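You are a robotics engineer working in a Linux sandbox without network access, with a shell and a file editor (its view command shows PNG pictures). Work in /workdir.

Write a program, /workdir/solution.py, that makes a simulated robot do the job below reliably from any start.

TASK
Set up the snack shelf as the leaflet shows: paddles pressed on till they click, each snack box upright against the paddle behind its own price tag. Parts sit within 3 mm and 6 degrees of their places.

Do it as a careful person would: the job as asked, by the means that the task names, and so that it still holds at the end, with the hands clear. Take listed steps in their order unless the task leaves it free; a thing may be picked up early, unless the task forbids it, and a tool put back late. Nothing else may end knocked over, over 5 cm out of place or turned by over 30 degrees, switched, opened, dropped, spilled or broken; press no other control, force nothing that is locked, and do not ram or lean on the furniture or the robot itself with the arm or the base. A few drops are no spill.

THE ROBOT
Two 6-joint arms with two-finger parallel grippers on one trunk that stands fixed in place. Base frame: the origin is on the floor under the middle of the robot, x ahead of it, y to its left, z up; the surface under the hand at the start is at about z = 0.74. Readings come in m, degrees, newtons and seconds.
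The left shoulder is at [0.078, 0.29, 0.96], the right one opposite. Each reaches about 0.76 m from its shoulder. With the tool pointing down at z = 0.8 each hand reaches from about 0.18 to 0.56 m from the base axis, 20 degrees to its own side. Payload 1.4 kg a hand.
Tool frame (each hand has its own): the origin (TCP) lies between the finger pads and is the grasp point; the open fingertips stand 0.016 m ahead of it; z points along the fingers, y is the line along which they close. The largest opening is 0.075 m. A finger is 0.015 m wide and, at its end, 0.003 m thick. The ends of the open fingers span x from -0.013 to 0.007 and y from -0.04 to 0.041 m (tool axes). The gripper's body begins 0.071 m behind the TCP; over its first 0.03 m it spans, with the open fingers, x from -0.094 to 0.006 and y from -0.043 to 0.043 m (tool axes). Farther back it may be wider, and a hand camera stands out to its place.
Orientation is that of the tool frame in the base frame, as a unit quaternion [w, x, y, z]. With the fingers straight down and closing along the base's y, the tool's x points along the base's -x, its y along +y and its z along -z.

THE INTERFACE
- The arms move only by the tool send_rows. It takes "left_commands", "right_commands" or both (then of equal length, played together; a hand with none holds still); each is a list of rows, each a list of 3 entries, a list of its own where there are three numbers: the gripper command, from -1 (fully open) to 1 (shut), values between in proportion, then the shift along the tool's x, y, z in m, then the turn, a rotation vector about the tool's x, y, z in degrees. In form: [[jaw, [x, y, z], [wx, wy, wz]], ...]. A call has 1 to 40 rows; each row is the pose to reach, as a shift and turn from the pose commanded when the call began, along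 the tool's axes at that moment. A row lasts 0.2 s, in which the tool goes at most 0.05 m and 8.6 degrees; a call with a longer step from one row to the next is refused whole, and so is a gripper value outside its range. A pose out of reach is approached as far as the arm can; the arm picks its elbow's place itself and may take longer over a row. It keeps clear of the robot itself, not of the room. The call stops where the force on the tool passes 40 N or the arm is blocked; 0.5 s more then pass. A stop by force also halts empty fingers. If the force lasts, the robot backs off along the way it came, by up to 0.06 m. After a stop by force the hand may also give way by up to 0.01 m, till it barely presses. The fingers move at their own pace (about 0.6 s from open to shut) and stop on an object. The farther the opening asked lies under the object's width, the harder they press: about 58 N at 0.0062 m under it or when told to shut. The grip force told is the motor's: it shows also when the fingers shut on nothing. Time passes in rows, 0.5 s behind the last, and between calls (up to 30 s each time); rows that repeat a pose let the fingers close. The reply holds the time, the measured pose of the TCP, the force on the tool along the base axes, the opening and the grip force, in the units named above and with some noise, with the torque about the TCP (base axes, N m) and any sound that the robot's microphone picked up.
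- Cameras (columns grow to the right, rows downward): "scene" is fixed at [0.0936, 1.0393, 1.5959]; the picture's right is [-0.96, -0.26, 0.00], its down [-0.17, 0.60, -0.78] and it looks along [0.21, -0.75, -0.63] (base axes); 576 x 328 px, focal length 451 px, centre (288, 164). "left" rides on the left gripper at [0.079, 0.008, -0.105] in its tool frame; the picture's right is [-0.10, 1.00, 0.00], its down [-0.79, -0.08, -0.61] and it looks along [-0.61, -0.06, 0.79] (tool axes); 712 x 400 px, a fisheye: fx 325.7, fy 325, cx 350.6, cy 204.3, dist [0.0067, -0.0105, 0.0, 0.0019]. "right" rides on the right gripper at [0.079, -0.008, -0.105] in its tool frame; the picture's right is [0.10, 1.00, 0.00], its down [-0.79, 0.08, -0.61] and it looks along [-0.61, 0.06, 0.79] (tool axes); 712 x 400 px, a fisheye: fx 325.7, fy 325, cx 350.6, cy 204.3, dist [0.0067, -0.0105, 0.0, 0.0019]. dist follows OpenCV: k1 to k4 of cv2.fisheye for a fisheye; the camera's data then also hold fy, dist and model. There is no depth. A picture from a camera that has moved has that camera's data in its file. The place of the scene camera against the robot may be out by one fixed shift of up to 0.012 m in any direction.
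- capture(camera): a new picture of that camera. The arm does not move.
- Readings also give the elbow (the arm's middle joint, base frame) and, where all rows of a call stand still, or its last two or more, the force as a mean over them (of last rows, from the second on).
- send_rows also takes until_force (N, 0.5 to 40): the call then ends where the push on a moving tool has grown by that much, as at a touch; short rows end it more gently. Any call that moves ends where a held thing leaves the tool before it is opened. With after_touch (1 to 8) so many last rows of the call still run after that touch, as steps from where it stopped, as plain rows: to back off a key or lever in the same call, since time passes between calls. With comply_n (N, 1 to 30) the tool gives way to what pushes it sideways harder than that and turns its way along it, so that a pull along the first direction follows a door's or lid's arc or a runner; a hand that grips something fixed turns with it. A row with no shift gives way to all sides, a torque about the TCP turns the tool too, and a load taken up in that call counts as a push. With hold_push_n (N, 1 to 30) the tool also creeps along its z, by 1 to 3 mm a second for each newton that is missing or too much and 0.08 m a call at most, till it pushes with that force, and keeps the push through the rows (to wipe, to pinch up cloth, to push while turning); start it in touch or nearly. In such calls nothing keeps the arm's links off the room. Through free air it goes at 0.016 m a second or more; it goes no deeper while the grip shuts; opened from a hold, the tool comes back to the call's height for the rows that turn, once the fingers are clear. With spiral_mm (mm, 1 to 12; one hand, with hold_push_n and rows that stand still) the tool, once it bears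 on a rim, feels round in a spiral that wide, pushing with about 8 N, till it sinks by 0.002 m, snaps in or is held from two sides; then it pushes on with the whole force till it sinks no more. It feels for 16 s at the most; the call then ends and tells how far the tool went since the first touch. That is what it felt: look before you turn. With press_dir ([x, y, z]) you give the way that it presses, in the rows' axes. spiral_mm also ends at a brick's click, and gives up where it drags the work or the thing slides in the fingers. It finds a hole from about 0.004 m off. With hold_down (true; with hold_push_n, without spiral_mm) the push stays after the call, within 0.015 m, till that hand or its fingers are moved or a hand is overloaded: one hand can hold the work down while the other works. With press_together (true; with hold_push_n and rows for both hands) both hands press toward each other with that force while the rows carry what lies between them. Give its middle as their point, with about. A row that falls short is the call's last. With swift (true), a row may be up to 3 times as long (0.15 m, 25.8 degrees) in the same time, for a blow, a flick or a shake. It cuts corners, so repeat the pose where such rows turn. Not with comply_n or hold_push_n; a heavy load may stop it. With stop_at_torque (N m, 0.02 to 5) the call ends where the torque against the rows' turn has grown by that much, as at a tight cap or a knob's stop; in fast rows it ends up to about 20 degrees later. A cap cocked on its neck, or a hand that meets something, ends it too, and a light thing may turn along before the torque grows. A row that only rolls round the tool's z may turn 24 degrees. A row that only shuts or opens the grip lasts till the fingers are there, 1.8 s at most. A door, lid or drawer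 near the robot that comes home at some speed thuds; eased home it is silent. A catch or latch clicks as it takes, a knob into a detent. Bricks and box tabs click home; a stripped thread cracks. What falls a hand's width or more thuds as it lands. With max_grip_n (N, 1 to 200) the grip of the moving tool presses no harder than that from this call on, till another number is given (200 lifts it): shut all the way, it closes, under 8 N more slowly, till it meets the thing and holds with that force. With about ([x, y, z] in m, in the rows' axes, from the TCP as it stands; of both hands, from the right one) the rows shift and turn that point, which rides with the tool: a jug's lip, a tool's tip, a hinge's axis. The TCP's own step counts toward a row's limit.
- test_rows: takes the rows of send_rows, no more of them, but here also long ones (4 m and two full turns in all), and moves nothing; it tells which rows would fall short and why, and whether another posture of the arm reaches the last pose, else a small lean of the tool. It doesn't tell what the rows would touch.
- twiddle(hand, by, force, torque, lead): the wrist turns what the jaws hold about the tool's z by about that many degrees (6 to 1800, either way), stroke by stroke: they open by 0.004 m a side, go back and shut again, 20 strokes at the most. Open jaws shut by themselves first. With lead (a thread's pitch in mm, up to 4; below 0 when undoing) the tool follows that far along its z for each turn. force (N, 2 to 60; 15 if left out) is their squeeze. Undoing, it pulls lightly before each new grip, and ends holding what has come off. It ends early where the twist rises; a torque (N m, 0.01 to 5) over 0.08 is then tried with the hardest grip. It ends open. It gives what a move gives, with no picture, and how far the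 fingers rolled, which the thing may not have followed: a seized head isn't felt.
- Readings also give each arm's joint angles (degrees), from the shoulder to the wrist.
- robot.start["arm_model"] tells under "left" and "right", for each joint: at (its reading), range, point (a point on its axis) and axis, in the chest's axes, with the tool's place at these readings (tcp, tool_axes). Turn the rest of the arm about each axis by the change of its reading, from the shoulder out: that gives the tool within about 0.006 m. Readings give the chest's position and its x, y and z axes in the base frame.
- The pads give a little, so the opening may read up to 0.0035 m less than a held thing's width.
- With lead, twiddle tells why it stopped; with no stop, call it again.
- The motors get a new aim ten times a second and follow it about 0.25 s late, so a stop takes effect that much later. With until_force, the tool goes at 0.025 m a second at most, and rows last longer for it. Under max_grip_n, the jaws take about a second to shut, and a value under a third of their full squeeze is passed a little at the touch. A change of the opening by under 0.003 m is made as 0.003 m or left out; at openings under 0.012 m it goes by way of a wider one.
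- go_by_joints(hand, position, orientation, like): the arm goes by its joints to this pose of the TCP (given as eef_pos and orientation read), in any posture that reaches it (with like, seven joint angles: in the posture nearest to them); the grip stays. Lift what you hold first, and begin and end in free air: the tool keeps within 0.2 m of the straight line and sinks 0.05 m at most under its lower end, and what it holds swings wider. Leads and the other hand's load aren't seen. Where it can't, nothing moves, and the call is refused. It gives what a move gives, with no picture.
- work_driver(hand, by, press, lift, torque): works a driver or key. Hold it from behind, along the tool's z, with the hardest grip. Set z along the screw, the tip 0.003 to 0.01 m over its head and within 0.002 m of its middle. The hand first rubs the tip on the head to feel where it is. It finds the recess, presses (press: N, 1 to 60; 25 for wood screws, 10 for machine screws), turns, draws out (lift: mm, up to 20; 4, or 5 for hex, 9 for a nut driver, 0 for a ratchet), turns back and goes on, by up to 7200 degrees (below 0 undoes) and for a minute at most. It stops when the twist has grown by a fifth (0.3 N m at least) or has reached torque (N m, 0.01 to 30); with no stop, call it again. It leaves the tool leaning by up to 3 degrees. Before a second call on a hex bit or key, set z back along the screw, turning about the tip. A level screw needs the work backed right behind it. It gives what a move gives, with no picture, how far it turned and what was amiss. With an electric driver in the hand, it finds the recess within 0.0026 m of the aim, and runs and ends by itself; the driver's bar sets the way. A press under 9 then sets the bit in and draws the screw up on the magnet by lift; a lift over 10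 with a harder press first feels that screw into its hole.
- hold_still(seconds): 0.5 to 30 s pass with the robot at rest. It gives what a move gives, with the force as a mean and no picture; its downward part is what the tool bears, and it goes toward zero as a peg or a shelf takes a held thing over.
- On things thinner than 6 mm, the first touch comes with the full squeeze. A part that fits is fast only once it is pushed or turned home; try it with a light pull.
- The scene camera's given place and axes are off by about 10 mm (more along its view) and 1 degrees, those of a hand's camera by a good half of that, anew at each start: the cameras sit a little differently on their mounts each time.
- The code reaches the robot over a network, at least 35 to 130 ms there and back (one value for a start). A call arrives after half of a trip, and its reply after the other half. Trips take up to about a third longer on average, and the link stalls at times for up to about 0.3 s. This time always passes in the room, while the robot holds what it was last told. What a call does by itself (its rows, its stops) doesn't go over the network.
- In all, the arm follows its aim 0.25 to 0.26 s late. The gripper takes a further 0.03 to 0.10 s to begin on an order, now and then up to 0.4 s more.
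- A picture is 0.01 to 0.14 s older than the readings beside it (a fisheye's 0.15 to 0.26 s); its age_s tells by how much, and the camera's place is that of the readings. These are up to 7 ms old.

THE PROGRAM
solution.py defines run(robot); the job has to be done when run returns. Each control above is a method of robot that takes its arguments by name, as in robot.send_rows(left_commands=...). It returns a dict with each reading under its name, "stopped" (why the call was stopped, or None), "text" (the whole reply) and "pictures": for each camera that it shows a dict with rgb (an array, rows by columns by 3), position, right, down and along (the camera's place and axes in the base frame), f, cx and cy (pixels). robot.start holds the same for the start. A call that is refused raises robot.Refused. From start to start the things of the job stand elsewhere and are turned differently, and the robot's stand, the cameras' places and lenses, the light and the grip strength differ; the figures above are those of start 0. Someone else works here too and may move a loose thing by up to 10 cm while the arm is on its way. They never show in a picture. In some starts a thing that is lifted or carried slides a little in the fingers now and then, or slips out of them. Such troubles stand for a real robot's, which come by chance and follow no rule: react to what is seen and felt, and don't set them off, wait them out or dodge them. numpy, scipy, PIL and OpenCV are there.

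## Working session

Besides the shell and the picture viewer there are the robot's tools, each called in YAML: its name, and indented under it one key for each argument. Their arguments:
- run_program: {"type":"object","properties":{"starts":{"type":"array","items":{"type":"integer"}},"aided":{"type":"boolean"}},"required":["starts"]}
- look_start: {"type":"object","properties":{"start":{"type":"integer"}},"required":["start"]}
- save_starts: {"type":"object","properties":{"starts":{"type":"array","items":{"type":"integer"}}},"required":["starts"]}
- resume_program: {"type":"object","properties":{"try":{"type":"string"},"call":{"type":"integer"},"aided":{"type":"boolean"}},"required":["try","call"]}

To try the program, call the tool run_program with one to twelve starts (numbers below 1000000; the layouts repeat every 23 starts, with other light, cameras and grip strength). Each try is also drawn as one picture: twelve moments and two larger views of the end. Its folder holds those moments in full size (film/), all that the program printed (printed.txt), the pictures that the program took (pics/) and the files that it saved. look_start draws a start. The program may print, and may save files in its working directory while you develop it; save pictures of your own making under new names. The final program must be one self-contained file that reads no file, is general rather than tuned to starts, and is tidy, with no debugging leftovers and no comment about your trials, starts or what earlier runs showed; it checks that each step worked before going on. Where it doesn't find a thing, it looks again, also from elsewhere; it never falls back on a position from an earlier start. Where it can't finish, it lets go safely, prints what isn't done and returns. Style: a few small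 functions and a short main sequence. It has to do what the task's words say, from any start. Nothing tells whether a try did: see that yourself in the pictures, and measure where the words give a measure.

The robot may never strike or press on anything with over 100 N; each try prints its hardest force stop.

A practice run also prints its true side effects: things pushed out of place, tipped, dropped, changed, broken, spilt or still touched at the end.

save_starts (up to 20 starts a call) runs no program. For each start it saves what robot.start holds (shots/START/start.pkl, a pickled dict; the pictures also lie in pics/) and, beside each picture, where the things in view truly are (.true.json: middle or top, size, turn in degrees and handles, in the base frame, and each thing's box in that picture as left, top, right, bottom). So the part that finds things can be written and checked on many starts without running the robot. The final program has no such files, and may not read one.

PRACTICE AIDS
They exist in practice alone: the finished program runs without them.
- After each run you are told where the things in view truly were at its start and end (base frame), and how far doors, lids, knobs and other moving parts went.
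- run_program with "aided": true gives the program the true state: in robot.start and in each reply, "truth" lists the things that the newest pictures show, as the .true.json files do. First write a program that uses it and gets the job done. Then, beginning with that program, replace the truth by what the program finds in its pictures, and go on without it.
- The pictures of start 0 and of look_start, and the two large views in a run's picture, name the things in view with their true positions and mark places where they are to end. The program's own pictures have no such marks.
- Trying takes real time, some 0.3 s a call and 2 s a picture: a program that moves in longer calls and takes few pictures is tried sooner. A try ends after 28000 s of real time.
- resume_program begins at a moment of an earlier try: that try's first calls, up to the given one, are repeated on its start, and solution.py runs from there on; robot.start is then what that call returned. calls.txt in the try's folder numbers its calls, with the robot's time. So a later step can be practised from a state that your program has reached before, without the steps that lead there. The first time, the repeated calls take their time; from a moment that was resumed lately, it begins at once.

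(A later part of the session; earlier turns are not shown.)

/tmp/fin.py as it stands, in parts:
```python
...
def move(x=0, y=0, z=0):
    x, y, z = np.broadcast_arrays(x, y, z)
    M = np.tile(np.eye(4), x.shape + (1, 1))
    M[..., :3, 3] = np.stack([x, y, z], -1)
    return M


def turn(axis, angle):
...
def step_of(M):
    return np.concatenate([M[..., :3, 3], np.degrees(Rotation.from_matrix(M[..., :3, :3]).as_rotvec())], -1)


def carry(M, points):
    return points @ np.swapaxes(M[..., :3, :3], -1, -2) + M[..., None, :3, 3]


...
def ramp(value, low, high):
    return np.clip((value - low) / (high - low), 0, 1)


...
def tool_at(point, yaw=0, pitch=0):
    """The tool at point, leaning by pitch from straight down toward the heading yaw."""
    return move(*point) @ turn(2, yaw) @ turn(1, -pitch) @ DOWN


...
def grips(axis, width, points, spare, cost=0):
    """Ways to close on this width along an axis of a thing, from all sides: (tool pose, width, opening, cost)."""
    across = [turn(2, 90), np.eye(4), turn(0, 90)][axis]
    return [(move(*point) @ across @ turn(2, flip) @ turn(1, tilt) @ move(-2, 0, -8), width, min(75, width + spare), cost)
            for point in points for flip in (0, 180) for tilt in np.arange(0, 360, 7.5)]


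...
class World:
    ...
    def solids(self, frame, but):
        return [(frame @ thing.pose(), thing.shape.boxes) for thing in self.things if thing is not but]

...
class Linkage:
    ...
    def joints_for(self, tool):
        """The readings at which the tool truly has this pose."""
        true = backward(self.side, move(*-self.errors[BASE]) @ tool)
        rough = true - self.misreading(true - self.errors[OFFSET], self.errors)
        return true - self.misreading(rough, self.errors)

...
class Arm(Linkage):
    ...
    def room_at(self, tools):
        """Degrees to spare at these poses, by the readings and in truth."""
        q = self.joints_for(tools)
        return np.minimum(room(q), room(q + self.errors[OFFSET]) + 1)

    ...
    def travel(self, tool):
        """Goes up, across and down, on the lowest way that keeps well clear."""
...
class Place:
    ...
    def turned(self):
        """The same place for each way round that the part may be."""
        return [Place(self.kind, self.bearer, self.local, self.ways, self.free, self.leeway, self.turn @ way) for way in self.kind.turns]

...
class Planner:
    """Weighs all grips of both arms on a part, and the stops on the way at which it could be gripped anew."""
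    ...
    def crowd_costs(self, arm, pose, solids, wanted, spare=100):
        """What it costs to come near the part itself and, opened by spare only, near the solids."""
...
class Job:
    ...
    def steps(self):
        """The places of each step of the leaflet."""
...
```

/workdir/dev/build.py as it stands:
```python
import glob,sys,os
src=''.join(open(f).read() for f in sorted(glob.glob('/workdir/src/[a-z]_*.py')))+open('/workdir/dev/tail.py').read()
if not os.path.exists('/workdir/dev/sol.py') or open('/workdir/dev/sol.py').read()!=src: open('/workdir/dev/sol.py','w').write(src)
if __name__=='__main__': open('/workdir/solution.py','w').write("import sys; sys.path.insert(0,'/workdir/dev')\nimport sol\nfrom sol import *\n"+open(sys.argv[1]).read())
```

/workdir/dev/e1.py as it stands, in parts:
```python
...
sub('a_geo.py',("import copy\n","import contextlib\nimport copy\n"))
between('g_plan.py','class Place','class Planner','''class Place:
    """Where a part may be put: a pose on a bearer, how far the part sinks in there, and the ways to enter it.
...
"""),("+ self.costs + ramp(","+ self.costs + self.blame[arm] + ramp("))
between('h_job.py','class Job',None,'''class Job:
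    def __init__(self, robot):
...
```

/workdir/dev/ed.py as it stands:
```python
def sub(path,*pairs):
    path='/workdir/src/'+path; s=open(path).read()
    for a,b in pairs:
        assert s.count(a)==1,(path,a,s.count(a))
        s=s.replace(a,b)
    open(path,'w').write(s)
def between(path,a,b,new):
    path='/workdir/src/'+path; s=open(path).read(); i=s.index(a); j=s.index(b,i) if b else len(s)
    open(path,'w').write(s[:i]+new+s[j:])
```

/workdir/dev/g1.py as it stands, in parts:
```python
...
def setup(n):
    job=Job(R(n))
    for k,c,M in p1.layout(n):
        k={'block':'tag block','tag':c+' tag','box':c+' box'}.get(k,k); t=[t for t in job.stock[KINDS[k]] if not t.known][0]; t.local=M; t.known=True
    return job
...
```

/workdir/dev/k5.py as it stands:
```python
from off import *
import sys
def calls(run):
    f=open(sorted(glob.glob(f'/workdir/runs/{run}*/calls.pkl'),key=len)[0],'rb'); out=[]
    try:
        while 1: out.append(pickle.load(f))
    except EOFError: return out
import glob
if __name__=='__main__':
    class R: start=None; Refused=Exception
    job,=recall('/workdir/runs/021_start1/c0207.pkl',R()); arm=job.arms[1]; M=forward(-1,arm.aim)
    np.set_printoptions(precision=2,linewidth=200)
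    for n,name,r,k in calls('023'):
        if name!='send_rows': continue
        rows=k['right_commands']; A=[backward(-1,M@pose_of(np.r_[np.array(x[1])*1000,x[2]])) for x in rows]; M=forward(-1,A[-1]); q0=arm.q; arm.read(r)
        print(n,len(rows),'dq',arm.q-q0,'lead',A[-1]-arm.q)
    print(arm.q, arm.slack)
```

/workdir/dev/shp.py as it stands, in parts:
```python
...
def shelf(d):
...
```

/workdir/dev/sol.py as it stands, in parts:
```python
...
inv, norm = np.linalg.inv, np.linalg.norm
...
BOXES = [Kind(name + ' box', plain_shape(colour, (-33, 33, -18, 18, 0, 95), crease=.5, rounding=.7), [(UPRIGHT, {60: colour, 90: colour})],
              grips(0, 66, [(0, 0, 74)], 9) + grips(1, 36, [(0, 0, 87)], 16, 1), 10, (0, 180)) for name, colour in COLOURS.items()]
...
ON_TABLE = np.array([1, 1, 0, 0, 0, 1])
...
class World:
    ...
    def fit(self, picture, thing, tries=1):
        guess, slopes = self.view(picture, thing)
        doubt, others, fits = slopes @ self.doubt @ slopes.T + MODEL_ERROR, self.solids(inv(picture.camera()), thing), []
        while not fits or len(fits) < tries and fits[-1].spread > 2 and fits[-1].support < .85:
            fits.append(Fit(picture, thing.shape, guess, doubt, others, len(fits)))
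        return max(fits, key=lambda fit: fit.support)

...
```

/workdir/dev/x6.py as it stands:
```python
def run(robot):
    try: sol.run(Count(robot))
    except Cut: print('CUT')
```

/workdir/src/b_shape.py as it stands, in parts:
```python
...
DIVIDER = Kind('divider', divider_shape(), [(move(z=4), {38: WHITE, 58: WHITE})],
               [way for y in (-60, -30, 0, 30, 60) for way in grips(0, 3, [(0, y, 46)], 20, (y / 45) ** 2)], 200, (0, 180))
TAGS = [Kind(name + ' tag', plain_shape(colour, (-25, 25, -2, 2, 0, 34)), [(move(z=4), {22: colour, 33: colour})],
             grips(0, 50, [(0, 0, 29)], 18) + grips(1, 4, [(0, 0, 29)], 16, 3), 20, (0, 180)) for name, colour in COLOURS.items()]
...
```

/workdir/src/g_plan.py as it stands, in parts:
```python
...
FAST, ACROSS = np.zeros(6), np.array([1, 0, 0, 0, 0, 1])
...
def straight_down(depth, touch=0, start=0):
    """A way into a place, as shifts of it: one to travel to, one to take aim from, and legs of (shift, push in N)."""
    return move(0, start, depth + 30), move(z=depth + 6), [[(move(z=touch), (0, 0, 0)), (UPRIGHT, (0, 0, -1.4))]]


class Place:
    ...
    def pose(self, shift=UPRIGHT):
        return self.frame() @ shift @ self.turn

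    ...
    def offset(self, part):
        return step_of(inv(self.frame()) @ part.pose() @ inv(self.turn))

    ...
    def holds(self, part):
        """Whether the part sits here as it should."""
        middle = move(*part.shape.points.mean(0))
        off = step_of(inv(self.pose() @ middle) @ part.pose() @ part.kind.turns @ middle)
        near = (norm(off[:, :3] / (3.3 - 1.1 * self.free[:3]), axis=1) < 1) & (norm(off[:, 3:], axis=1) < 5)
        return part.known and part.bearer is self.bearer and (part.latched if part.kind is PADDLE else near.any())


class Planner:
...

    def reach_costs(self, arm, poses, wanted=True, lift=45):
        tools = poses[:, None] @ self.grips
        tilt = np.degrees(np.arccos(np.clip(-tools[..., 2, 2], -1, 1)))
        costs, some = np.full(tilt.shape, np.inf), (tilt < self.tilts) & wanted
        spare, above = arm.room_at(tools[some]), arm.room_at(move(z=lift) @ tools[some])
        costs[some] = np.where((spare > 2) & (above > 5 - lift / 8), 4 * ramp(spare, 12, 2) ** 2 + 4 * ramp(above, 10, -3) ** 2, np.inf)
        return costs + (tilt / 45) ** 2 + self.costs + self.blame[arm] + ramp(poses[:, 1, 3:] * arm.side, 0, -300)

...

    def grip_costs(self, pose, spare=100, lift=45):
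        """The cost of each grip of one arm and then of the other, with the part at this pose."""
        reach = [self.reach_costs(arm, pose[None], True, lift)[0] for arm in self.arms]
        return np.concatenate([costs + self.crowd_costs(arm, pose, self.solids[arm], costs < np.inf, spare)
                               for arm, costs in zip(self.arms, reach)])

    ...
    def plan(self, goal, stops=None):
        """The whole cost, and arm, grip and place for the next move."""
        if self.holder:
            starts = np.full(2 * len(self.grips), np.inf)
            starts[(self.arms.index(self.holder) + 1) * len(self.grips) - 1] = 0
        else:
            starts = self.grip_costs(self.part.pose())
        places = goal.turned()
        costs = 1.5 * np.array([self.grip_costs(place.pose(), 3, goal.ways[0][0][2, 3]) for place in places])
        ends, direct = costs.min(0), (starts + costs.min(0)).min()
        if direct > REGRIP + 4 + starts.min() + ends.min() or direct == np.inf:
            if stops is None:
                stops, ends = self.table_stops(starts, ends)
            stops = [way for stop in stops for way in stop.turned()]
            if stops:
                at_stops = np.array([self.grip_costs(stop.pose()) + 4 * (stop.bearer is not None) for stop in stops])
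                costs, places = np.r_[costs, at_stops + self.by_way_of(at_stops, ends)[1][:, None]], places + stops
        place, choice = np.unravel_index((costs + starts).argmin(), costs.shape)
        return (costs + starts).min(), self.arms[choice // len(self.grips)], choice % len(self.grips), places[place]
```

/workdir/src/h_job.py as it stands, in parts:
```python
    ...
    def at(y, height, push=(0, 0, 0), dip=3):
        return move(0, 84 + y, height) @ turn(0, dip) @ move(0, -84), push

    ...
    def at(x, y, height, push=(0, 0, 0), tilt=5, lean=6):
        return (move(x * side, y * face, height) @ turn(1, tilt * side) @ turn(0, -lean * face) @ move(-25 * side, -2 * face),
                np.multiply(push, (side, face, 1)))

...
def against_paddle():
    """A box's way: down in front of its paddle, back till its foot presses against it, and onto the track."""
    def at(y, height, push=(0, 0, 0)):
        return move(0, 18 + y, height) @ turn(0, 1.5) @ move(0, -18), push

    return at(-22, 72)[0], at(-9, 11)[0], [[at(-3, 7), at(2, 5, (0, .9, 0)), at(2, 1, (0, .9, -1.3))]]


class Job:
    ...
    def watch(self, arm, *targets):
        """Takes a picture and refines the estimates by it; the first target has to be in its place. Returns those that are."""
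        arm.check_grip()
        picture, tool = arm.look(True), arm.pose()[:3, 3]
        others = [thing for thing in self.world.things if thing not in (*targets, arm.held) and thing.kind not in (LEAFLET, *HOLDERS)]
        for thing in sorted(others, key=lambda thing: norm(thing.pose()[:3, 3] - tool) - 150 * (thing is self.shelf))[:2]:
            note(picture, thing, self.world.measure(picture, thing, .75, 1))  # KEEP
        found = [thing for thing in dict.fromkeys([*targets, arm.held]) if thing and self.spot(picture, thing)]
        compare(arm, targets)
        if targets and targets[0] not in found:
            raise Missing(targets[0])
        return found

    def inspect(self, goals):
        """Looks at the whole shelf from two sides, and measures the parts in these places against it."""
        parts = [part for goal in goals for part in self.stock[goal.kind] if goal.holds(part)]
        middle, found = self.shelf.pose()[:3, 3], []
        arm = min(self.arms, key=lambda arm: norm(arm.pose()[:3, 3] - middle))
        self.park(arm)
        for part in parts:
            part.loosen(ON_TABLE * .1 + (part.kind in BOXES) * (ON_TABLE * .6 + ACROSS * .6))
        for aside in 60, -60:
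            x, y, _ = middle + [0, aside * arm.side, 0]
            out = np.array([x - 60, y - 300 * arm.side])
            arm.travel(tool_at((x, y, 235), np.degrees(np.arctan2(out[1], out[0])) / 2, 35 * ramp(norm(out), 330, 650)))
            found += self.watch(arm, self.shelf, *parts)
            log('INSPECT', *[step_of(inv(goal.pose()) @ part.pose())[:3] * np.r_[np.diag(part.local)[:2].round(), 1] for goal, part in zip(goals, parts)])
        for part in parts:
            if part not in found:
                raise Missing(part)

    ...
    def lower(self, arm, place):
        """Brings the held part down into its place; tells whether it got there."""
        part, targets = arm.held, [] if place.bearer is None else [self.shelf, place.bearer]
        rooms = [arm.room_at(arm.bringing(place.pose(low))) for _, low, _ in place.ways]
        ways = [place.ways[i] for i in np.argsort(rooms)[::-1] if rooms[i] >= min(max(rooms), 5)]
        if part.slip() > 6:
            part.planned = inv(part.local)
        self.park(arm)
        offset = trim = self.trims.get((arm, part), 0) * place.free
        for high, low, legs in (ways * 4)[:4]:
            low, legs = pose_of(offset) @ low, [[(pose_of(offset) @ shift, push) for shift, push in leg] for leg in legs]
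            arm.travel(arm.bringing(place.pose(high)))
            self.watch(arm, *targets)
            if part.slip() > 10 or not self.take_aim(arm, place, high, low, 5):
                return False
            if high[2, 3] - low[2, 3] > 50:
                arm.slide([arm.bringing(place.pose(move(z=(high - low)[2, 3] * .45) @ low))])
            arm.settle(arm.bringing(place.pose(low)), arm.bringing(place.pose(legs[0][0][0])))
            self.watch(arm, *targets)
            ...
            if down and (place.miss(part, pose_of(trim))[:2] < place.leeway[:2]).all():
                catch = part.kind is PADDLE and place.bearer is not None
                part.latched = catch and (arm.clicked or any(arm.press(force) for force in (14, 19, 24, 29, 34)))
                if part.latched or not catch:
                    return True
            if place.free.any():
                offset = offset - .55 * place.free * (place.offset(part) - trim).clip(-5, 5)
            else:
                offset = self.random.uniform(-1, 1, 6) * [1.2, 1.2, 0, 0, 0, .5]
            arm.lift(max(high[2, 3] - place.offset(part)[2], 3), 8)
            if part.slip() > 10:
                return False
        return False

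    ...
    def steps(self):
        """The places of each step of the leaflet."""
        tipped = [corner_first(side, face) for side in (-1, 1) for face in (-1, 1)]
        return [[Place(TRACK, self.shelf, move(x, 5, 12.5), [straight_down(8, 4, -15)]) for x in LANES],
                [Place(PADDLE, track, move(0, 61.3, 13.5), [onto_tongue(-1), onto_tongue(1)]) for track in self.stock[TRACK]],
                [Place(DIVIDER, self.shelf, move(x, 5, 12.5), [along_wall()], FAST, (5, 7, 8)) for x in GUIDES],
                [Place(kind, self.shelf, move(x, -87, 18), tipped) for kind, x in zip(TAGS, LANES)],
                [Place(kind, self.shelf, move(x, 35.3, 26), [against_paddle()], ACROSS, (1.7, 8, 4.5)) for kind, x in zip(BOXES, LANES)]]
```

View /workdir/v/a.png

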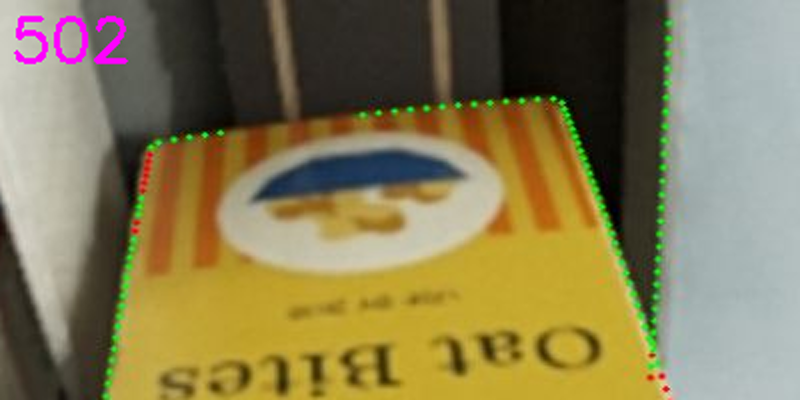

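```bash
cd /workdir; ./lg 034_start64 419 451 "CHECKP|moved" | head -70; cat > /tmp/t.py <<'EOF'
from k5 import *
C=calls('034_start64')
last=None
for c in C[425:]:
    T=c[2].get('truth') or []
    s=[(t['name'][7:12],np.round(np.array(t['centre'])*1000).astype(int).tolist(),t['yaw'],t['tilt']) for t in T if t['name'].startswith('green apple') or t['name'] in('pusher track','pusher paddle') and t['centre'][1]<.1]
    if s and s!=last: print(c[0],s); last=s
EOF
dev/py /tmp/t.py
```

```text
[419] fit divider 0.98 n37 s0.5
[419] fit track 0.74 n111 s0.4
[419] WIDE shelf 0.7 0.87 28.88 1.61 [ 0.1 -1.2 -1.2 0.2 -0.7 0.5]
[419] fit shelf 0.87 n129 s1.6
[419] fit yellow tag 0.00 n0 s0.0
[419] fit red tag 0.00 n0 s0.0
[419] fit green tag 0.00 n0 s0.0
[419] true yellow tag [-1 -3 1 0 -1]
[419] true red tag [-2 -2 0 0 -1]
[419] true green tag [-3 -4 -1 0 -1]
[419] INSPECT [0.8 0.2 0.1] [ 0.4 0.1 -0.2] [-0.5 0.1 -0.3]
[419] STEP DONE 0 121.53
[419] PLAN green box 7.2 right 66 to [588.6 73.8 26.4]
[422] fit shelf 0.91 n149 s2.5
[422] fit green tag 0.74 n11 s0.2
[422] fit green box 0.97 n84 s2.1
[422] true green box [-7 -3 0 -1 0]
[424] fit shelf 0.92 n71 s0.4
[424] fit green tag 0.92 n9 s0.2
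[424] fit green box 0.95 n102 s0.4
[424] true green box [-7 -3 0 -1 0]
[424] hover miss [ 1.3 0.8 0.7 -0.2 -0.3 0.2]
[426] grip [-1.2 0.1 -0.7 0.2 -0.2 -0.3] 64.8 9.8
[428] fit shelf 0.97 n47 s1.0
[428] fit green tag 0.00 n0 s0.0
[428] fit green box 0.73 n107 s1.5
[428] true green box [-8 -3 1 0 -2] slip 2.8
[428] PLAN green box 3.7 right False to [588.8 73.4 25.1]
[430] fit track 0.00 n0 s0.0
[430] fit paddle 0.00 n0 s0.0
[430] fit shelf 0.95 n28 s1.4
[430] fit green box 0.80 n107 s1.0
[430] true green box [-4 -4 1 1 1] slip 3.5
[431] above [ 0.5 2. -2. 0.4 -0.2 0.2]
[434] fit paddle 0.00 n0 s0.0
[434] fit track 0.83 n15 s0.1
[434] fit shelf 0.98 n31 s1.0
[434] fit green box 0.84 n106 s1.2
[434] true green box [-5 -5 1 1 3] slip 3.8
[435] above [-1.5 0.4 0.3 -0.1 -0.1 -0.2]
[436] above [-1.5 0.9 -1.3 0.4 0.2 -0.2]
[437] above [ 1.3 0.8 0.6 -0. 0.1 0.1]
[438] sunk 0 [ 2. 2.8 1. 1.4 0.1 -0.6] 0.58
[439] fit paddle 0.00 n0 s0.0
[439] fit track 0.55 n16 s0.7
[439] fit shelf 0.96 n35 s0.7
[439] fit green box 0.83 n105 s1.3
[439] true green box [-6 -5 1 0 0] slip 3.8
[439] seen [ 2.7 2.1 0.3 1.1 0.1 -0.5] [2.8 2.4 0.7]
[442] fit paddle 0.00 n0 s0.0
[442] fit track 0.00 n0 s0.0
[442] fit shelf 1.00 n26 s0.9
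[442] fit green box 0.89 n106 s1.5
[442] true green box [-6 -4 1 0 0] slip 4.1
[445] fit paddle 0.00 n0 s0.0
[445] fit track 0.93 n9 s0.2
[445] fit shelf 0.93 n41 s0.3
[445] fit green box 0.84 n105 s0.4
[445] true green box [-7 -6 1 0 1] slip 4.1
[446] sunk 0 [-0.3 3.3 0.8 1.8 0.2 -0.3] 0.5
[447] fit paddle 0.00 n0 s0.0
[447] fit track 0.20 n11 s0.3
[447] fit shelf 0.97 n49 s0.9
[447] WIDE green box 0.8 0.93 25.0 0.99 [ 0.3 3.1 0.9 2.3 -0.2 0. ]
[447] fit green box 0.92 n103 s1.0
[447] true green box [-5 -5 0 0 0] slip 6.7
[447] seen [-0.2 -1.2 0.8 -1. 0.4 -0.3] [0.3 1.3 1.4]
[451] fit shelf 0.89 n33 s1.0
[451] fit paddle 0.00 n0 s0.0
[451] fit green box 0.94 n88 s1.1
426 [('track', [558, 59, 767], -71.0, 0), ('pple ', [385, -338, 788], 147.0, 0), ('paddl', [616, 79, 804], -71.0, 0)]
427 [('track', [558, 59, 767], -71.0, 0), ('pple ', [385, -339, 812], 147.0, 0), ('paddl', [616, 79, 804], -71.0, 0)]
429 [('track', [558, 59, 767], -71.0, 0), ('pple ', [558, 62, 881], 110.0, 2), ('paddl', [616, 79, 804], -71.0, 0)]
431 [('track', [558, 59, 767], -71.0, 0), ('pple ', [560, 62, 883], 110.0, 3), ('paddl', [616, 79, 804], -71.0, 0)]
432 [('track', [558, 59, 767], -71.0, 0), ('pple ', [572, 65, 850], 110.0, 3), ('paddl', [616, 79, 804], -71.0, 0)]
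433 [('track', [558, 59, 767], -71.0, 0), ('pple ', [573, 64, 823], 110.0, 4), ('paddl', [616, 79, 804], -71.0, 0)]
435 [('track', [558, 59, 767], -71.0, 0), ('pple ', [574, 64, 824], 109.0, 4), ('paddl', [616, 79, 804], -71.0, 0)]
436 [('track', [558, 59, 767], -71.0, 0), ('pple ', [574, 64, 823], 109.0, 4), ('paddl', [616, 79, 804], -71.0, 0)]
437 [('track', [558, 59, 767], -71.0, 0), ('pple ', [573, 66, 825], 110.0, 4), ('paddl', [616, 79, 804], -71.0, 0)]
438 [('track', [558, 59, 767], -71.0, 0), ('pple ', [584, 66, 814], 109.0, 1), ('paddl', [616, 79, 804], -71.0, 0)]
440 [('track', [558, 59, 767], -71.0, 0), ('pple ', [583, 66, 873], 109.0, 1), ('paddl', [616, 79, 804], -71.0, 0)]
441 [('track', [558, 59, 767], -71.0, 0), ('pple ', [559, 61, 876], 109.0, 1), ('paddl', [616, 79, 804], -71.0, 0)]
443 [('track', [558, 59, 767], -71.0, 0), ('pple ', [569, 67, 850], 110.0, 2), ('paddl', [616, 79, 804], -71.0, 0)]
444 [('track', [558, 59, 767], -71.0, 0), ('pple ', [571, 66, 825], 110.0, 2), ('paddl', [616, 79, 804], -71.0, 0)]
446 [('track', [558, 59, 767], -71.0, 0), ('pple ', [583, 68, 814], 109.0, 1), ('paddl', [616, 79, 804], -71.0, 0)]
449 [('track', [558, 59, 767], -71.0, 0), ('pple ', [583, 69, 813], 109.0, 0), ('paddl', [616, 79, 804], -71.0, 0)]
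```

```bash
cd /workdir; ./lg 034_start58 63 112 "CHECKP|fit |moved" | head -60; ./lg 034_start58 76 82 "CHECKP|fit |true"; ./lg 034_start58 377 437 "CHECKP|fit |moved|above" | tail -22
```

```text
[63] released [-1.7 0.4 0.5 0.1 0.1 0.3]
[63] PLAN track 11.5 left 42 to [ 583.5 -104.1 12.3]
[67] hover miss [-1.1 0.3 0.4 -0.2 -0.3 0.3]
[69] grip [ 0.1 1.1 -1.1 -0.3 0.2 0.3] 41.0 54.2
[71] PLAN track 5.9 left False to [ 583.3 -103.8 12.3]
[74] above [-1.5 3.5 -9.4 0.9 0.8 0.4]
[77] above [ 3.5 -0.3 9.5 -0.5 -0.7 0.1]
[78] above [ 2. -0.1 7. -0.4 -0.3 0.2]
[79] above [ 0.7 -0.1 4.5 -0.4 -0.4 -0. ]
[80] sunk 0 [ 0.1 -2.9 7.9 -0.3 -0.1 0. ] 8.32
[82] sunk 1 [ 2.3 -1.3 7.1 -0.2 -0.5 0.2] 7.61
[83] seen [ 2.7 -1.6 8.1 -0.2 -0.7 0.1] [2.8 1.6 8.7]
[89] sunk 0 [-0.6 -1.1 6.6 0. -0.1 0.5] 6.72
[91] sunk 1 [ 2.1 -0.8 6.2 -0. -0.5 0.6] 6.45
[92] seen [ 2.9 -1.2 7.7 -0.1 -0.7 0.5] [3.7 1.4 8.1]
[98] sunk 0 [-2.5 -1.9 7.1 -0.1 0.1 -0.7] 7.18
[100] sunk 1 [ 2.6 -0.9 6.7 -0.3 -0.6 -0.3] 7.35
[101] seen [ 2.8 -1.3 7.9 -0.4 -0.6 -0.3] [3.2 1.4 8.6]
[107] sunk 0 [-0.3 -6.1 3.8 -0.6 -0.5 0. ] 4.83
[109] sunk 1 [ 0.4 -4.5 0.3 -0.3 -0.7 -0.2] 1.01
[110] seen [ 0.9 -5.1 1. -0.4 -0.7 -0.4] [1.5 5.3 1.7]
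[111] PLAN track 14.7 left False to [ 584. -105.2 12.2]
[77] moved [-1.8 -9.1 0.1 2.1 0.6 -2.2] [ 1. 1. 1. -1. 1. 1.] 49.71 [2.3, -0.1, 3.1]
[77] above [ 3.5 -0.3 9.5 -0.5 -0.7 0.1]
[78] moved [-1.1 -8.3 3.6 -1. 0.5 1.4] [ 1. 1. 1. -1. 1. 1.] 49.72 [3.2, 0.8, 3.1]
[78] above [ 2. -0.1 7. -0.4 -0.3 0.2]
[79] moved [-0.5 -7.8 8.3 -5.4 -0.5 -0.9] [ 1. 1. 1. -1. 1. 1.] 49.72 [4.3, -0.7, 3.5]
[79] above [ 0.7 -0.1 4.5 -0.4 -0.4 -0. ]
[80] moved [ 1.6 -11.3 -9.9 -4.9 -4.7 2.4] [1. 1. 1. 1. 1. 1.] 50.21 [0.4, 0.2, 6.2]
[80] sunk 0 [ 0.1 -2.9 7.9 -0.3 -0.1 0. ] 8.32
[82] moved [ -0. -12.1 -6.7 -7.5 -2.2 -0.8] [ 1. 1. -1. -1. 1. -1.] 50.22 [-9.5, 6.5, 4.6]
[82] sunk 1 [ 2.3 -1.3 7.1 -0.2 -0.5 0.2] 7.61
[377] PLAN track 83.5 left False to [ 584.1 -105. 12. ]
[385] sunk 0 [ 0.8 -1.2 8.1 -0.1 -0.3 0.3] 8.34
[387] sunk 1 [ 3.2 -2.2 8. -0.1 -1. 0.2] 8.49
[388] seen [ 2.9 -1.2 7.1 -0. -1. 0.1] [3.1 1.3 7.5]
[397] sunk 0 [ 1. -1.3 7.8 -0.2 -0.7 0.5] 8.29
[399] sunk 1 [ 0.6 -1.2 7.2 0. -0.8 0.5] 7.47
[400] seen [ 1.3 -0.7 7.1 0. -0.8 0.4] [1.9 0.9 7.5]
[408] WIDE shelf 0.78 0.97 46.59 0.21 [-0. -0.1 0.2 -0.1 -0.2 -0.5]
[410] sunk 0 [-2.4 -1.4 7.5 0.1 0.1 0.3] 7.64
[412] sunk 1 [ 0.3 -1.2 6.6 -0.1 -0.8 0.3] 7.05
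[413] seen [ 0.8 -1.2 7.1 -0.1 -0.9 0.3] [1.2 1.3 7.6]
[422] sunk 0 [ 1.8 -3.8 8.2 -0.4 -0.3 0.4] 8.84
[424] sunk 1 [ 1.8 -2.7 7.5 -0.1 -0.5 0.2] 7.78
[425] seen [ 2.7 -2.7 8.1 -0.1 -0.5 0.2] [3. 2.8 8.4]
[426] PLAN track 91.4 left False to [360. 0. 0.]
[428] WIDE track 0.62 0.76 10.0 1.08 [-0. 0.7 -0.1 -0. -0.1 -0. ]
[432] sunk 0 [ 1.1 -0.8 4.8 0.7 -0.3 0.3] 5.85
[433] seen [ 1.4 -0.9 4.4 0.7 -0.4 0.3] [1.9 1.1 5.6]
[437] released [ 1.4 -2. 0.6 0.3 0. 0.6]
[437] PLAN track 21.7 right 9 to [ 581.9 -105.8 12.1]
```

```bash
cd /workdir; ./lg 034_start58 652 700 "CHECKP|fit |moved" | head -60; ./lg 034_start58 758 800 "CHECKP|fit |moved" | head -50
```

```text
[652] WIDE shelf 0.79 0.89 12.98 0.54 [-2.1 2.3 2.1 -0.4 -0.1 -0.3]
[652] INSPECT [-0.2 0.1 0.3] [-0.3 0. 0.3] [ 0.1 0. -0.4]
[652] STEP DONE 0 134.11
[652] PLAN divider 21.5 right 3 to [ 452.7 -139.1 12.1]
[656] hover miss [-0.5 -1.6 0. -0.2 -0.2 0.2]
[658] hover miss [-0.1 -0.5 -0.5 0.1 -0.3 -0. ]
[660] grip [ 0.7 0.2 0.9 -0.2 0.2 0.1] 2.1 53.6
[662] PLAN divider 21.7 right False to [ 452. -140.1 12.1]
[667] above [-1.7 -2.2 -1.5 -0.3 0.3 -0.1]
[668] above [-0.7 -1.7 -0.8 0. 0. -0. ]
[669] above [ 0.4 -0.4 1. -0.1 0.1 -0. ]
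[670] sunk 0 [-0.5 0.4 24.3 2.7 -0. -0.2] -4.88
[671] sunk 0 [ 0.2 0.5 15.4 2.7 0.1 -0.5] -1.74
[672] sunk 0 [ 0.6 0.5 -0.2 0.1 -0.1 -0.1] 0.0
[673] seen [-0. 0.5 -0.5 0.2 -0. -0. ] [ 0.1 0.5 -0.2]
[677] released [-0.7 -0. -0. 0. 0.4 -0.2]
[677] PLAN divider 6.7 left 3 to [ 538.6 -116.8 11.7]
[682] hover miss [-1.5 3.2 -1.1 -0.5 -0. 0.1]
[684] hover miss [ 3.2 -0.2 0.8 -0.2 0.4 -0.1]
[686] grip [ 1.8 -0.3 0. 0.4 -0.1 -0. ] 2.0 53.8
[688] PLAN divider 4.6 left False to [ 538.5 -116.9 11.8]
[690] WIDE shelf 0.69 0.94 55.11 1.89 [-0.8 -3.3 -1. -0.3 0.4 0.6]
[691] above [-11.4 11.1 -9.7 0.2 0.1 -0.2]
[692] above [-12.1 14.7 -13.4 0.7 0.6 -0.1]
[693] EVENT miss [ 0.1 0.6 2.5 -0.9 -0.1 -0.1]
[693] above [-15.1 18. -24.3 1.7 1.3 -0.2]
[693] PLAN divider 12.3 left False to [ 538.7 -120. 11.1]
[694] EVENT miss [-0.1 -0.3 -2.9 1.7 -0.3 -0.1]
[696] EVENT miss [-0. 0.8 2. -1.1 -0. 0.1]
[696] above [-11.6 15.4 -22.5 1.2 1. 0.1]
[697] above [-11.3 16.2 -11.2 0.8 0.8 -0.2]
[698] above [-11.9 14. -11.1 0.7 0.6 -0.1]
[698] PLAN divider 20.0 left False to [ 539.1 -120.3 10.9]
[758] above [ -8.5 10.6 -17.1 1.2 0.9 0.1]
[758] PLAN divider 110.7 left False to [ 453.6 -143.6 12. ]
[763] above [ 0.7 2. -1.9 0.4 0.2 0.2]
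[764] above [ 4.4 0.5 1.8 -0.1 -0.2 0.4]
[765] above [-0.9 0.8 -2.5 0.2 0. -0.2]
[766] sunk 0 [-0.2 -0.6 27.3 3.2 -0.5 0.5] -1.98
[767] sunk 0 [-0.4 2.8 17.9 3. 0.1 -0.2] 0.32
[768] sunk 0 [ 0.9 2.3 2. 0.3 0.5 -0.1] 2.45
[769] seen [-1.1 1.9 -1.8 0.5 0.7 -0. ] [ 1.1 1.9 -1.1]
[773] released [-0. -0. 0.1 -0. -0.2 0. ]
[773] PLAN divider 182.2 left 3 to [ 539. -118.9 11.1]
[777] hover miss [-4.3 1.7 -1.5 -0.3 -0.5 0.2]
[779] hover miss [-3.1 2. -2.2 -0. -0.5 -0.1]
[781] hover miss [-2.4 0.5 -0.5 -0.1 -0. -0. ]
[783] grip [ 1.6 1.2 0.2 0.1 -0. -0. ] 2.0 53.5
[785] PLAN divider 109.4 left False to [ 451.8 -142.4 12.2]
[790] above [-0.8 -1.3 1.2 -0.1 -0.1 0. ]
[791] sunk 0 [-0.4 -0.3 27.7 2.9 -0.1 0.4] -1.77
[792] sunk 0 [-1.2 -0.2 19.5 2.8 -0.1 0.3] 2.21
[793] sunk 0 [ 0.5 0.2 1.4 -0.1 -0.2 0. ] 1.47
[794] seen [-0.2 0.6 -0.2 0.1 -0.1 -0. ] [ 0.3 0.6 -0.1]
[798] released [ 0.1 -0. 0. -0.1 -0.1 0. ]
[798] PLAN divider 181.9 left 3 to [ 538.2 -118.7 11.2]
```

```bash
cd /workdir; ./lg 034_start57 309 362 "CHECKP|fit |moved" | head -36; echo; ./lg 033_start37 237 291 "CHECKP|fit |moved" | head -40; cat dev/g1.py
```

```text
[309] released [-2. 0.4 0.1 0.1 0.1 0.1]
[309] PLAN paddle 0.1 right 54 to [ 518.8 -191. 25.6]
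[313] hover miss [-0.5 -0. -0. 0.2 0.2 0.1]
[315] grip [ 0.7 -0.1 -2.2 -0.4 -0.1 -0.1] 52.9 58.8
[317] PLAN paddle 0.1 right False to [ 518.9 -190.9 25.6]
[320] above [ 1.9 -2.6 -0.1 -0. -0.3 0.4]
[323] above [-1.7 0.2 2.3 -0.1 0.3 -0.2]
[324] above [ 0.2 0.6 0.2 0.1 -0. -0.3]
[325] sunk 0 [-1.9 -7.3 12.7 -0.9 0.7 -0. ] 11.26
[327] sunk 1 [-4.7 -1. 12.6 -0.7 1.1 0.6] 11.29
[328] WIDE shelf 0.83 0.93 43.66 0.59 [-2.2 -0. -0.1 -0. 0.1 -0. ]
[328] seen [-3.7 -1.9 13.4 -1. 1.1 0.7] [ 3.8 2.3 14.1]
[333] WIDE track 0.61 0.84 15.63 0.64 [-2.5 -1.1 0. -0. -0. 0.8]
[334] above [-1. 1.7 2.5 -0.2 0.2 -0.2]
[335] above [-1.2 -0.2 -0.4 -0.2 0.2 -0.2]
[336] sunk 0 [ 3. -3.1 12.3 0.6 -0. 0.3] 10.48
[338] sunk 1 [-2.9 -2.1 12.8 -0.3 1. 0.5] 11.33
[339] seen [-3. -2.2 13.1 -0.5 1.1 0.5] [ 3.2 2.4 13.7]
[343] above [ 2.6 -2.4 -7.9 0.5 -0.6 0.1]
[346] sunk 0 [ -5.2 -10.1 13. -1.2 1.2 -0.1] 11.83
[348] sunk 1 [-1.7 1.8 13.3 -0.3 0.4 0.4] 11.53
[349] seen [-2.8 1.2 13.2 -0.6 0.6 0.4] [ 2.9 1.4 13.6]
[355] above [ 3. 2.8 -5.8 0.4 -0.7 -0.1]
[356] above [ 0.8 -0.8 -4. 0.1 -0.1 -0.2]
[357] sunk 0 [-0.1 -1.1 12.6 0.2 0. 0.7] 10.6
[359] sunk 1 [ 1.9 0.2 12.5 -0.6 -0.4 1.1] 10.81
[360] seen [ 1. -0.4 12.9 -0.9 -0.2 1.1] [ 1.2 0.9 13.2]
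[361] PLAN paddle 7.9 right False to [ 524.9 -190.9 25.4]

[237] PLAN divider 0.4 left False to [486.7 135.5 12.1]
[239] WIDE shelf 0.81 0.94 22.85 2.36 [ 1.2 -0.2 -1.4 0.1 -0.2 0.3]
[240] above [-0.9 2.5 -1.8 0.2 -0.1 -0.4]
[243] above [-0.3 1.2 -1.3 0. -0.3 0.1]
[244] sunk 0 [ 3.6 2.9 33.5 4. -0.6 0.1] 5.28
[246] sunk 1 [ 3.7 2.8 33.4 3.7 0.5 0.1] 4.92
[247] seen [ 4.2 2.2 33.2 3.6 0.4 0. ] [ 4.2 2.4 38.5]
[250] WIDE shelf 0.83 0.95 19.52 2.16 [ 1. -0. -1.4 0.1 -0.3 0.2]
[253] above [-0.2 1.7 0.1 0.3 0. -0. ]
[254] above [-0.2 0. 0.7 -0. 0. 0. ]
[255] sunk 0 [ 0.9 -2.3 26.4 2.8 0.2 0.4] -2.97
[256] sunk 0 [ 0.6 2.3 25.4 3.5 0.2 0.8] 8.5
[258] sunk 1 [-0.6 -3.8 18.2 1.7 0.4 0.2] 2.51
[259] seen [ 0.3 -3.8 17.7 1.7 0.2 0.3] [ 0.8 3.8 20.2]
[262] WIDE shelf 0.82 0.94 21.48 2.08 [ 1.1 -0.1 -1.3 0. -0.2 0.2]
[265] sunk 0 [ 2.1 2.5 34.4 3.6 -0.5 -0.2] 5.74
[267] sunk 1 [ 2.3 2.8 34.3 3.7 0.3 -0.3] 5.76
[268] seen [ 3.7 2.2 33.9 3.5 0.2 -0.5] [ 4.4 2.4 39.1]
[274] sunk 0 [ 3.3 1.7 33.9 4.1 -0.3 0.1] 5.91
[276] sunk 1 [ 4.4 3. 33.9 4.1 0.1 0.2] 5.94
[277] seen [ 5.4 2. 33.3 3.9 0.1 0.1] [ 5.6 2.2 39. ]
[278] PLAN divider 7.9 left False to [486.9 135.2 10.4]
[280] WIDE shelf 0.8 0.95 23.52 1.96 [ 1. -0. -1.3 0.1 -0.3 0.2]
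[283] above [-0.2 0.6 -0.3 -0. 0.2 0.1]
[284] sunk 0 [-0.5 -2.3 26.3 2.8 0.3 0.2] -3.02
[285] sunk 0 [-1.4 1.7 14.1 3. 0.7 0.5] -3.46
[286] sunk 0 [-2.3 2.5 1.5 0.6 0.5 0.2] 2.4
[287] seen [-0.5 1.9 -0.1 0.7 0.2 0.4] [1. 2. 1.]
[291] released [-0.7 0. -0. 0. 0.3 0. ]
[291] PLAN divider 1.3 right 3 to [488.5 44.8 10.3]
from off import *
import sys,p1
class R:
    def __init__(s,n): s.start=pickle.load(open(f'/workdir/shots/{n}/start.pkl','rb'))
def setup(n):
    job=Job(R(n))
    for k,c,M in p1.layout(n):
        k={'block':'tag block','tag':c+' tag','box':c+' box'}.get(k,k); t=[t for t in job.stock[KINDS[k]] if not t.known][0]; t.local=M; t.known=True
    return job
if __name__=='__main__':
  for n in eval(sys.argv[1]):
    job=setup(n); t0=time.time(); out=[]
    for goals in job.steps():
        for _ in goals:
            empty=[g for g in goals if job.empty([g])]
            plans=[job.plan(g,goals) for g in empty]; i=np.argmax([np.nan_to_num(p[0],posinf=0) for p in plans]); goal=empty[i]; o=''; c=plans[i][0]
            for leg in range(4):
                cc,*pl=job.plan(goal,goals) if leg else plans[i]
                if cc==np.inf: break
                a,j,pl,t=pl; tl=np.degrees(np.arccos(-(pl.pose()@t.kind.grips[j])[2,2])); o+=a.name[0].upper()+f'{t.kind.widths[j]}'+(f'/{tl:.0f}' if tl>45 else ''); t.bearer=pl.bearer; t.local=pl.local@pl.turn; t.latched=True; t.passing=pl.local is not goal.local
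                if not job.empty([goal]): break
            out.append(f'{o}:{c:.0f}')
    print(n,*out,f'{time.time()-t0:.0f}s',flush=True)
```

```bash
cd /workdir; cat > /tmp/e.py <<'EOF'
from ed import *
sub('g_plan.py',
("""    def reach_costs(self, arm, poses, wanted=True, lift=45):
        tools = poses[:, None] @ self.grips
""","""    def reach_costs(self, arm, poses, wanted=True, high=None):
        tools = poses[:, None] @ self.grips
        raised = move(z=45) @ tools if high is None else high[None, None] @ self.grips
"""),
("arm.room_at(move(z=lift) @ tools[some])","arm.room_at(raised[some])"),
("(above > 5 - lift / 8)","(above > -1.5)"),
("def grip_costs(self, pose, spare=100, lift=45):","def grip_costs(self, pose, spare=100, high=None):"),
("pose[None], True, lift)","pose[None], True, high)"),
("3, goal.ways[0][0][2, 3])","3, place.pose(goal.ways[0][0]))"),
("self.grip_costs(stop.pose()) + 4","self.grip_costs(stop.pose(), 100, stop.pose(stop.ways[0][0])) + 4"),
("(3.3 - 1.1 * self.free[:3])","([2.1, 2.5, 3.3] if self.free.any() else 3.3)"),
)
sub('h_job.py',
("""        for thing in sorted(others, key=lambda thing: norm(thing.pose()[:3, 3] - tool) - 150 * (thing is self.shelf))[:2]:
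""","""        near = sorted(others, key=lambda thing: norm(thing.pose()[:3, 3] - tool) - 150 * (thing is self.shelf))[:7]
        for thing in sorted(near, key=lambda thing: -self.world.fit(picture, thing).amount)[:4]:
"""),
("(part.kind in BOXES) * (ON_TABLE * .6 + ACROSS * .6))","(part.kind in BOXES) * ON_TABLE * 1.2)"),
("""            x, y, _ = middle + [0, aside * arm.side, 0]
            out = np.array([x - 60, y - 300 * arm.side])
            arm.travel(tool_at((x, y, 235), np.degrees(np.arctan2(out[1], out[0])) / 2, 35 * ramp(norm(out), 330, 650)))
""","""            point = carry(self.shelf.pose(), np.array([[aside, -20, 40]]))[0]
            out = point[:2] - [60, 300 * arm.side]
            arm.travel(tool_at(point, np.degrees(np.arctan2(out[1], out[0])) / 2, 22 * ramp(norm(out), 420, 650)) @ move(44, 0, -190))
"""),
("""    def at(y, height, push=(0, 0, 0)):
        return move(0, 18 + y, height) @ turn(0, 1.5) @ move(0, -18), push

    return at(-22, 72)[0], at(-9, 11)[0], [[at(-3, 7), at(2, 5, (0, .9, 0)), at(2, 1, (0, .9, -1.3))]]
""","""    def at(y, height, push=(0, 0, 0), lean=4.5):
        return move(0, 18 + y, height) @ turn(0, lean) @ move(0, -18), push

    return at(-22, 72)[0], at(-9, 13)[0], [[at(-3, 9), at(2, 7, (0, .9, 0)), at(2, 3, (0, .9, -.8)), at(2, 1, (0, .9, -1.3), 2)]]
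"""),
('"""A box\'s way: down in front of its paddle, back','"""A box\'s way: leaning forward, down in front of its paddle, back'),
("[straight_down(8, 4, -15)]) for x","[straight_down(8, 4, -15)], FAST, (6, 8, 4.5)) for x"),
("        for high, low, legs in (ways * 4)[:4]:\n","        for tried, (high, low, legs) in enumerate((ways * 4)[:4]):\n"),
("offset = self.random.uniform(-1, 1, 6) * [1.2, 1.2, 0, 0, 0, .5]","offset = self.random.uniform(-1, 1, 6) * [1.2, 1.2, 0, 0, 0, .5] * (1 + .7 * tried)"),
("*[step_of(inv(goal.pose()) @ part.pose())[:3] * np.r_[np.diag(part.local)[:2].round(), 1] for","*[goal.offset(part)[:3] for"),
)
EOF
dev/py /tmp/e.py; dev/py build.py x6.py; (dev/py g1.py "[12,9,0,4,7,15]" > /tmp/g1a.txt 2>&1 &) ; dev/py g1.py "[11,5,18,16,17,3]"; sleep 20; cat /tmp/g1a.txt
```

```text
11 L42R42:9 R42/45:6 L42/45R42:13 R4:6 R54R4:8 R54R54:7 R3:1 R3:1 R4:14 R4:8 R50:0 L36/60:8 L66/45:5 R66:2 23s
5 R42:9 L42R42:10 L9R42:16 R54:0 R54:1 R54R54:8 R3:0 R3:0 R4:9 R50:1 R50:1 L66/45:5 L66:3 R66:1 16s
18 L42:2 L42:0 L42:2 L54/52:5 R33R33L54:21 R33L33L54:20 L3/45:3 R3/45:3 L50:2 L50:1 R50:0 R66/45:4 L66:2 L66:2 22s
16 L42:3 R42:3 L42:1 R54/52:4 R54/45:3 R54:2 R3:2 R3:1 R50:1 R50:0 R50:0 L66/45:4 R66:3 L66:2 5s
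17 L42:3 R42:3 L42R42:8 R54/52:4 R54:2 R33R54:12 R3:1 R3:0 R50:1 R50:0 R50:0 L66/45:4 L66:3 R66:2 16s
3 L42:2 L42R42:8 L9R42:17 R54/45:3 R54:1 R54:2 R3:1 R3:0 R50:0 R50:0 R50:0 L66/45:4 L66:3 R66:2 13s
12 L42R9:28 L42R42:8 R42:8 R4:1 R54:0 R24R33R54:21 R3L3/45:32 R3:0 R4:9 R50:0 R50:0 L66/52:5 R36:4 L66:4 18s
9 L42R9:26 R42:3 L42R42:9 R4:2 R33R33R54:19 R33L33R54:21 R3:1 R3:0 R4:8 R50:0 R50:0 L66/52:11 R36:4 L66:4 30s
0 L42:3 L42L42:8 L42L42:9 R54/45:3 R54:1 R24R33R54:22 R3:1 R3:0 R4:8 R50:1 R50:0 L66:2 R66:2 L66:2 17s
4 R42:5 L42:4 R9L42:17 R54:1 R54:1 R54/60:5 R3:0 R3:0 R50:0 R50:0 R50:0 L36/68:9 L66:3 R66:2 7s
7 L42L42:8 L42L42:8 L42L42:8 R54L54:7 R33R33L54:20 R24R33L4:22 L3/45:3 R3:1 R4:15 R50:1 R50:0 L66:3 R66:2 L66:2 38s
```

```bash
cd /workdir; cat > /tmp/t.py <<'EOF'
from g1 import *
job=setup(12); S=job.steps()
for goals in S[:2]:
    for g,t in zip(goals,job.stock[goals[0].kind]): t.bearer=g.bearer; t.local=g.local; t.latched=True
part=job.stock[DIVIDER][0]; P=Planner(job.arms,part,[],[]); near,far=S[2]
for arm in job.arms:
  for pl in far.turned()[:1]:
    tools=pl.pose()@P.grips; raised=pl.pose(pl.ways[0][0])@P.grips; low=pl.pose(pl.ways[0][1])@P.grips
    tilt=np.degrees(np.arccos(-tools[:,2,2])); ok=(tilt<80)&(arm.room_at(tools)>-3)
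    cr=P.crowd_costs(arm,pl.pose(),P.solids[arm],ok,3); cn=P.crowd_costs(arm,near.pose(),P.solids[arm],ok)
    for i in np.flatnonzero(ok&(arm.room_at(raised)>-6.2)&(arm.room_at(tools)>0)):
        print(arm.name,P.grips[i][1,3].round(),tilt[i].round(),'room',arm.room_at(tools[i]).round(),arm.room_at(low[i]).round(),arm.room_at(raised[i]).round(),'crowd',cr[i].round(1),cn[i].round(1),'near',arm.room_at(near.pose()@P.grips[i]).round(),arm.joints_for(raised[i]).round())
EOF
dev/py /tmp/t.py
```

```text
left -53.0 75.0 room 16.0 13.0 10.0 crowd inf inf near 29.0 [ 36.  71.  46.  -4.  52. -14.]
left -53.0 68.0 room 11.0 6.0 -5.0 crowd inf inf near 26.0 [ 37.  82.  17.  22.  55. -19.]
left -54.0 60.0 room 2.0 -5.0 -5.0 crowd inf inf near 22.0 [ 38.  80.  15.  34.  59. -23.]
left -23.0 75.0 room 22.0 20.0 17.0 crowd inf inf near 33.0 [ 34.  63.  61. -11.  50. -15.]
left -23.0 68.0 room 18.0 15.0 11.0 crowd inf inf near 31.0 [ 35.  66.  49.   7.  54. -20.]
left -24.0 60.0 room 13.0 7.0 -5.0 crowd inf inf near 28.0 [ 36.  80.  15.  35.  57. -24.]
left -25.0 52.0 room 3.0 -5.0 -6.0 crowd 0.0 0.0 near 23.0 [ 37.  78.  15.  45.  61. -28.]
left 7.0 75.0 room 26.0 25.0 23.0 crowd inf inf near 34.0 [ 32.  57.  72. -15.  49. -17.]
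left 7.0 68.0 room 24.0 21.0 18.0 crowd inf inf near 35.0 [ 33.  58.  62.   2.  52. -22.]
left 6.0 60.0 room 20.0 15.0 11.0 crowd inf inf near 32.0 [ 34.  63.  48.  20.  56. -26.]
left 5.0 52.0 room 13.0 6.0 -6.0 crowd inf inf near 28.0 [ 35.  77.  15.  46.  60. -29.]
left 4.0 45.0 room 2.0 -6.0 -6.0 crowd inf inf near 23.0 [ 37.  76.  15.  54.  65. -31.]
left 37.0 75.0 room 30.0 29.0 27.0 crowd inf inf near 31.0 [ 30.  52.  81. -18.  46. -18.]
left 37.0 68.0 room 28.0 26.0 23.0 crowd 0.0 inf near 39.0 [ 31.  53.  72.  -2.  50. -23.]
left 36.0 60.0 room 24.0 21.0 17.0 crowd 0.0 inf near 36.0 [ 32.  56.  61.  15.  54. -28.]
left 35.0 52.0 room 20.0 14.0 9.0 crowd 0.0 inf near 33.0 [ 33.  62.  44.  33.  59. -31.]
left 34.0 45.0 room 13.0 3.0 -6.0 crowd 0.3 inf near 28.0 [ 35.  75.  15.  56.  64. -33.]
left 67.0 75.0 room 34.0 33.0 31.0 crowd inf inf near 28.0 [ 27.  48.  88. -21.  44. -19.]
left 67.0 68.0 room 32.0 29.0 27.0 crowd inf inf near 42.0 [ 28.  48.  81.  -4.  48. -25.]
left 66.0 60.0 room 28.0 25.0 22.0 crowd inf inf near 40.0 [ 30.  50.  71.  12.  53. -30.]
left 65.0 52.0 room 24.0 20.0 16.0 crowd 7.0 7.0 near 36.0 [ 31.  54.  58.  28.  57. -33.]
left 64.0 45.0 room 19.0 13.0 6.0 crowd 0.8 7.8 near 32.0 [ 33.  62.  39.  46.  62. -35.]
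left 63.0 38.0 room 12.0 -2.0 -6.0 crowd 0.0 inf near 27.0 [ 34.  73.  15.  65.  68. -36.]
```

```bash
cd /workdir; cat > /tmp/e.py <<'EOF'
from ed import *
sub('b_shape.py',
("for way in grips(0, 3, [(0, y, 46)], 20, (y / 45) ** 2)], 200, (0, 180))","for way in grips(0, 3, [(0, y, 46)], 20, (y / 45) ** 2)]\n               + grips(0, 3, [(0, y, 49) for y in (-42, -25, 25, 42)], 10, 3), 200, (0, 180))"))
EOF
dev/py /tmp/e.py; dev/py build.py x6.py; sed -i 's/ok=(tilt<80)&/ok=(np.arange(len(tilt))>=480)\&(tilt<70)\&/; s/(arm.room_at(raised)>-6.2)/(arm.room_at(raised)>0)/' /tmp/t.py; dev/py /tmp/t.py; dev/py g1.py "[12]"; grep -a -A1 "PLAN divider" runs/032_start35/log.txt | grep PLAN | head -5
```

```text
left -35.0 68.0 room 16.0 12.0 7.0 crowd inf inf near 29.0 [ 36.  69.  41.  11.  54. -20.]
left -18.0 68.0 room 19.0 16.0 12.0 crowd inf inf near 32.0 [ 35.  64.  51.   7.  53. -21.]
left -19.0 60.0 room 14.0 8.0 0.0 crowd inf inf near 28.0 [ 36.  74.  26.  30.  57. -25.]
left 32.0 68.0 room 27.0 25.0 22.0 crowd 0.4 5.7 near 38.0 [ 31.  53.  71.  -1.  50. -23.]
left 31.0 60.0 room 24.0 20.0 16.0 crowd 0.7 5.8 near 36.0 [ 32.  57.  59.  16.  54. -27.]
left 30.0 52.0 room 19.0 13.0 7.0 crowd 1.7 6.6 near 32.0 [ 34.  64.  40.  35.  59. -31.]
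left 49.0 68.0 room 30.0 27.0 25.0 crowd 1.7 2.5 near 40.0 [ 30.  50.  76.  -2.  49. -24.]
left 48.0 60.0 room 26.0 23.0 19.0 crowd 0.3 1.4 near 38.0 [ 31.  53.  65.  14.  54. -28.]
left 47.0 52.0 room 22.0 17.0 12.0 crowd 0.3 0.3 near 34.0 [ 33.  58.  50.  31.  58. -32.]
12 L42R9:28 L42R42:8 R42:8 R4:1 R54:0 R24R33R54:21 R3L3/52:28 R3:0 R4:9 R50:0 R50:0 L66/52:5 R36:4 L66:4 20s
[307] PLAN divider 21.1 right 3 to [ 452.4 -136.3   11.7]
[317] PLAN divider 21.1 right False to [ 452.1 -137.3   11.8]
[332] NO PLAN divider
[374] NO PLAN divider
[416] NO PLAN divider
```

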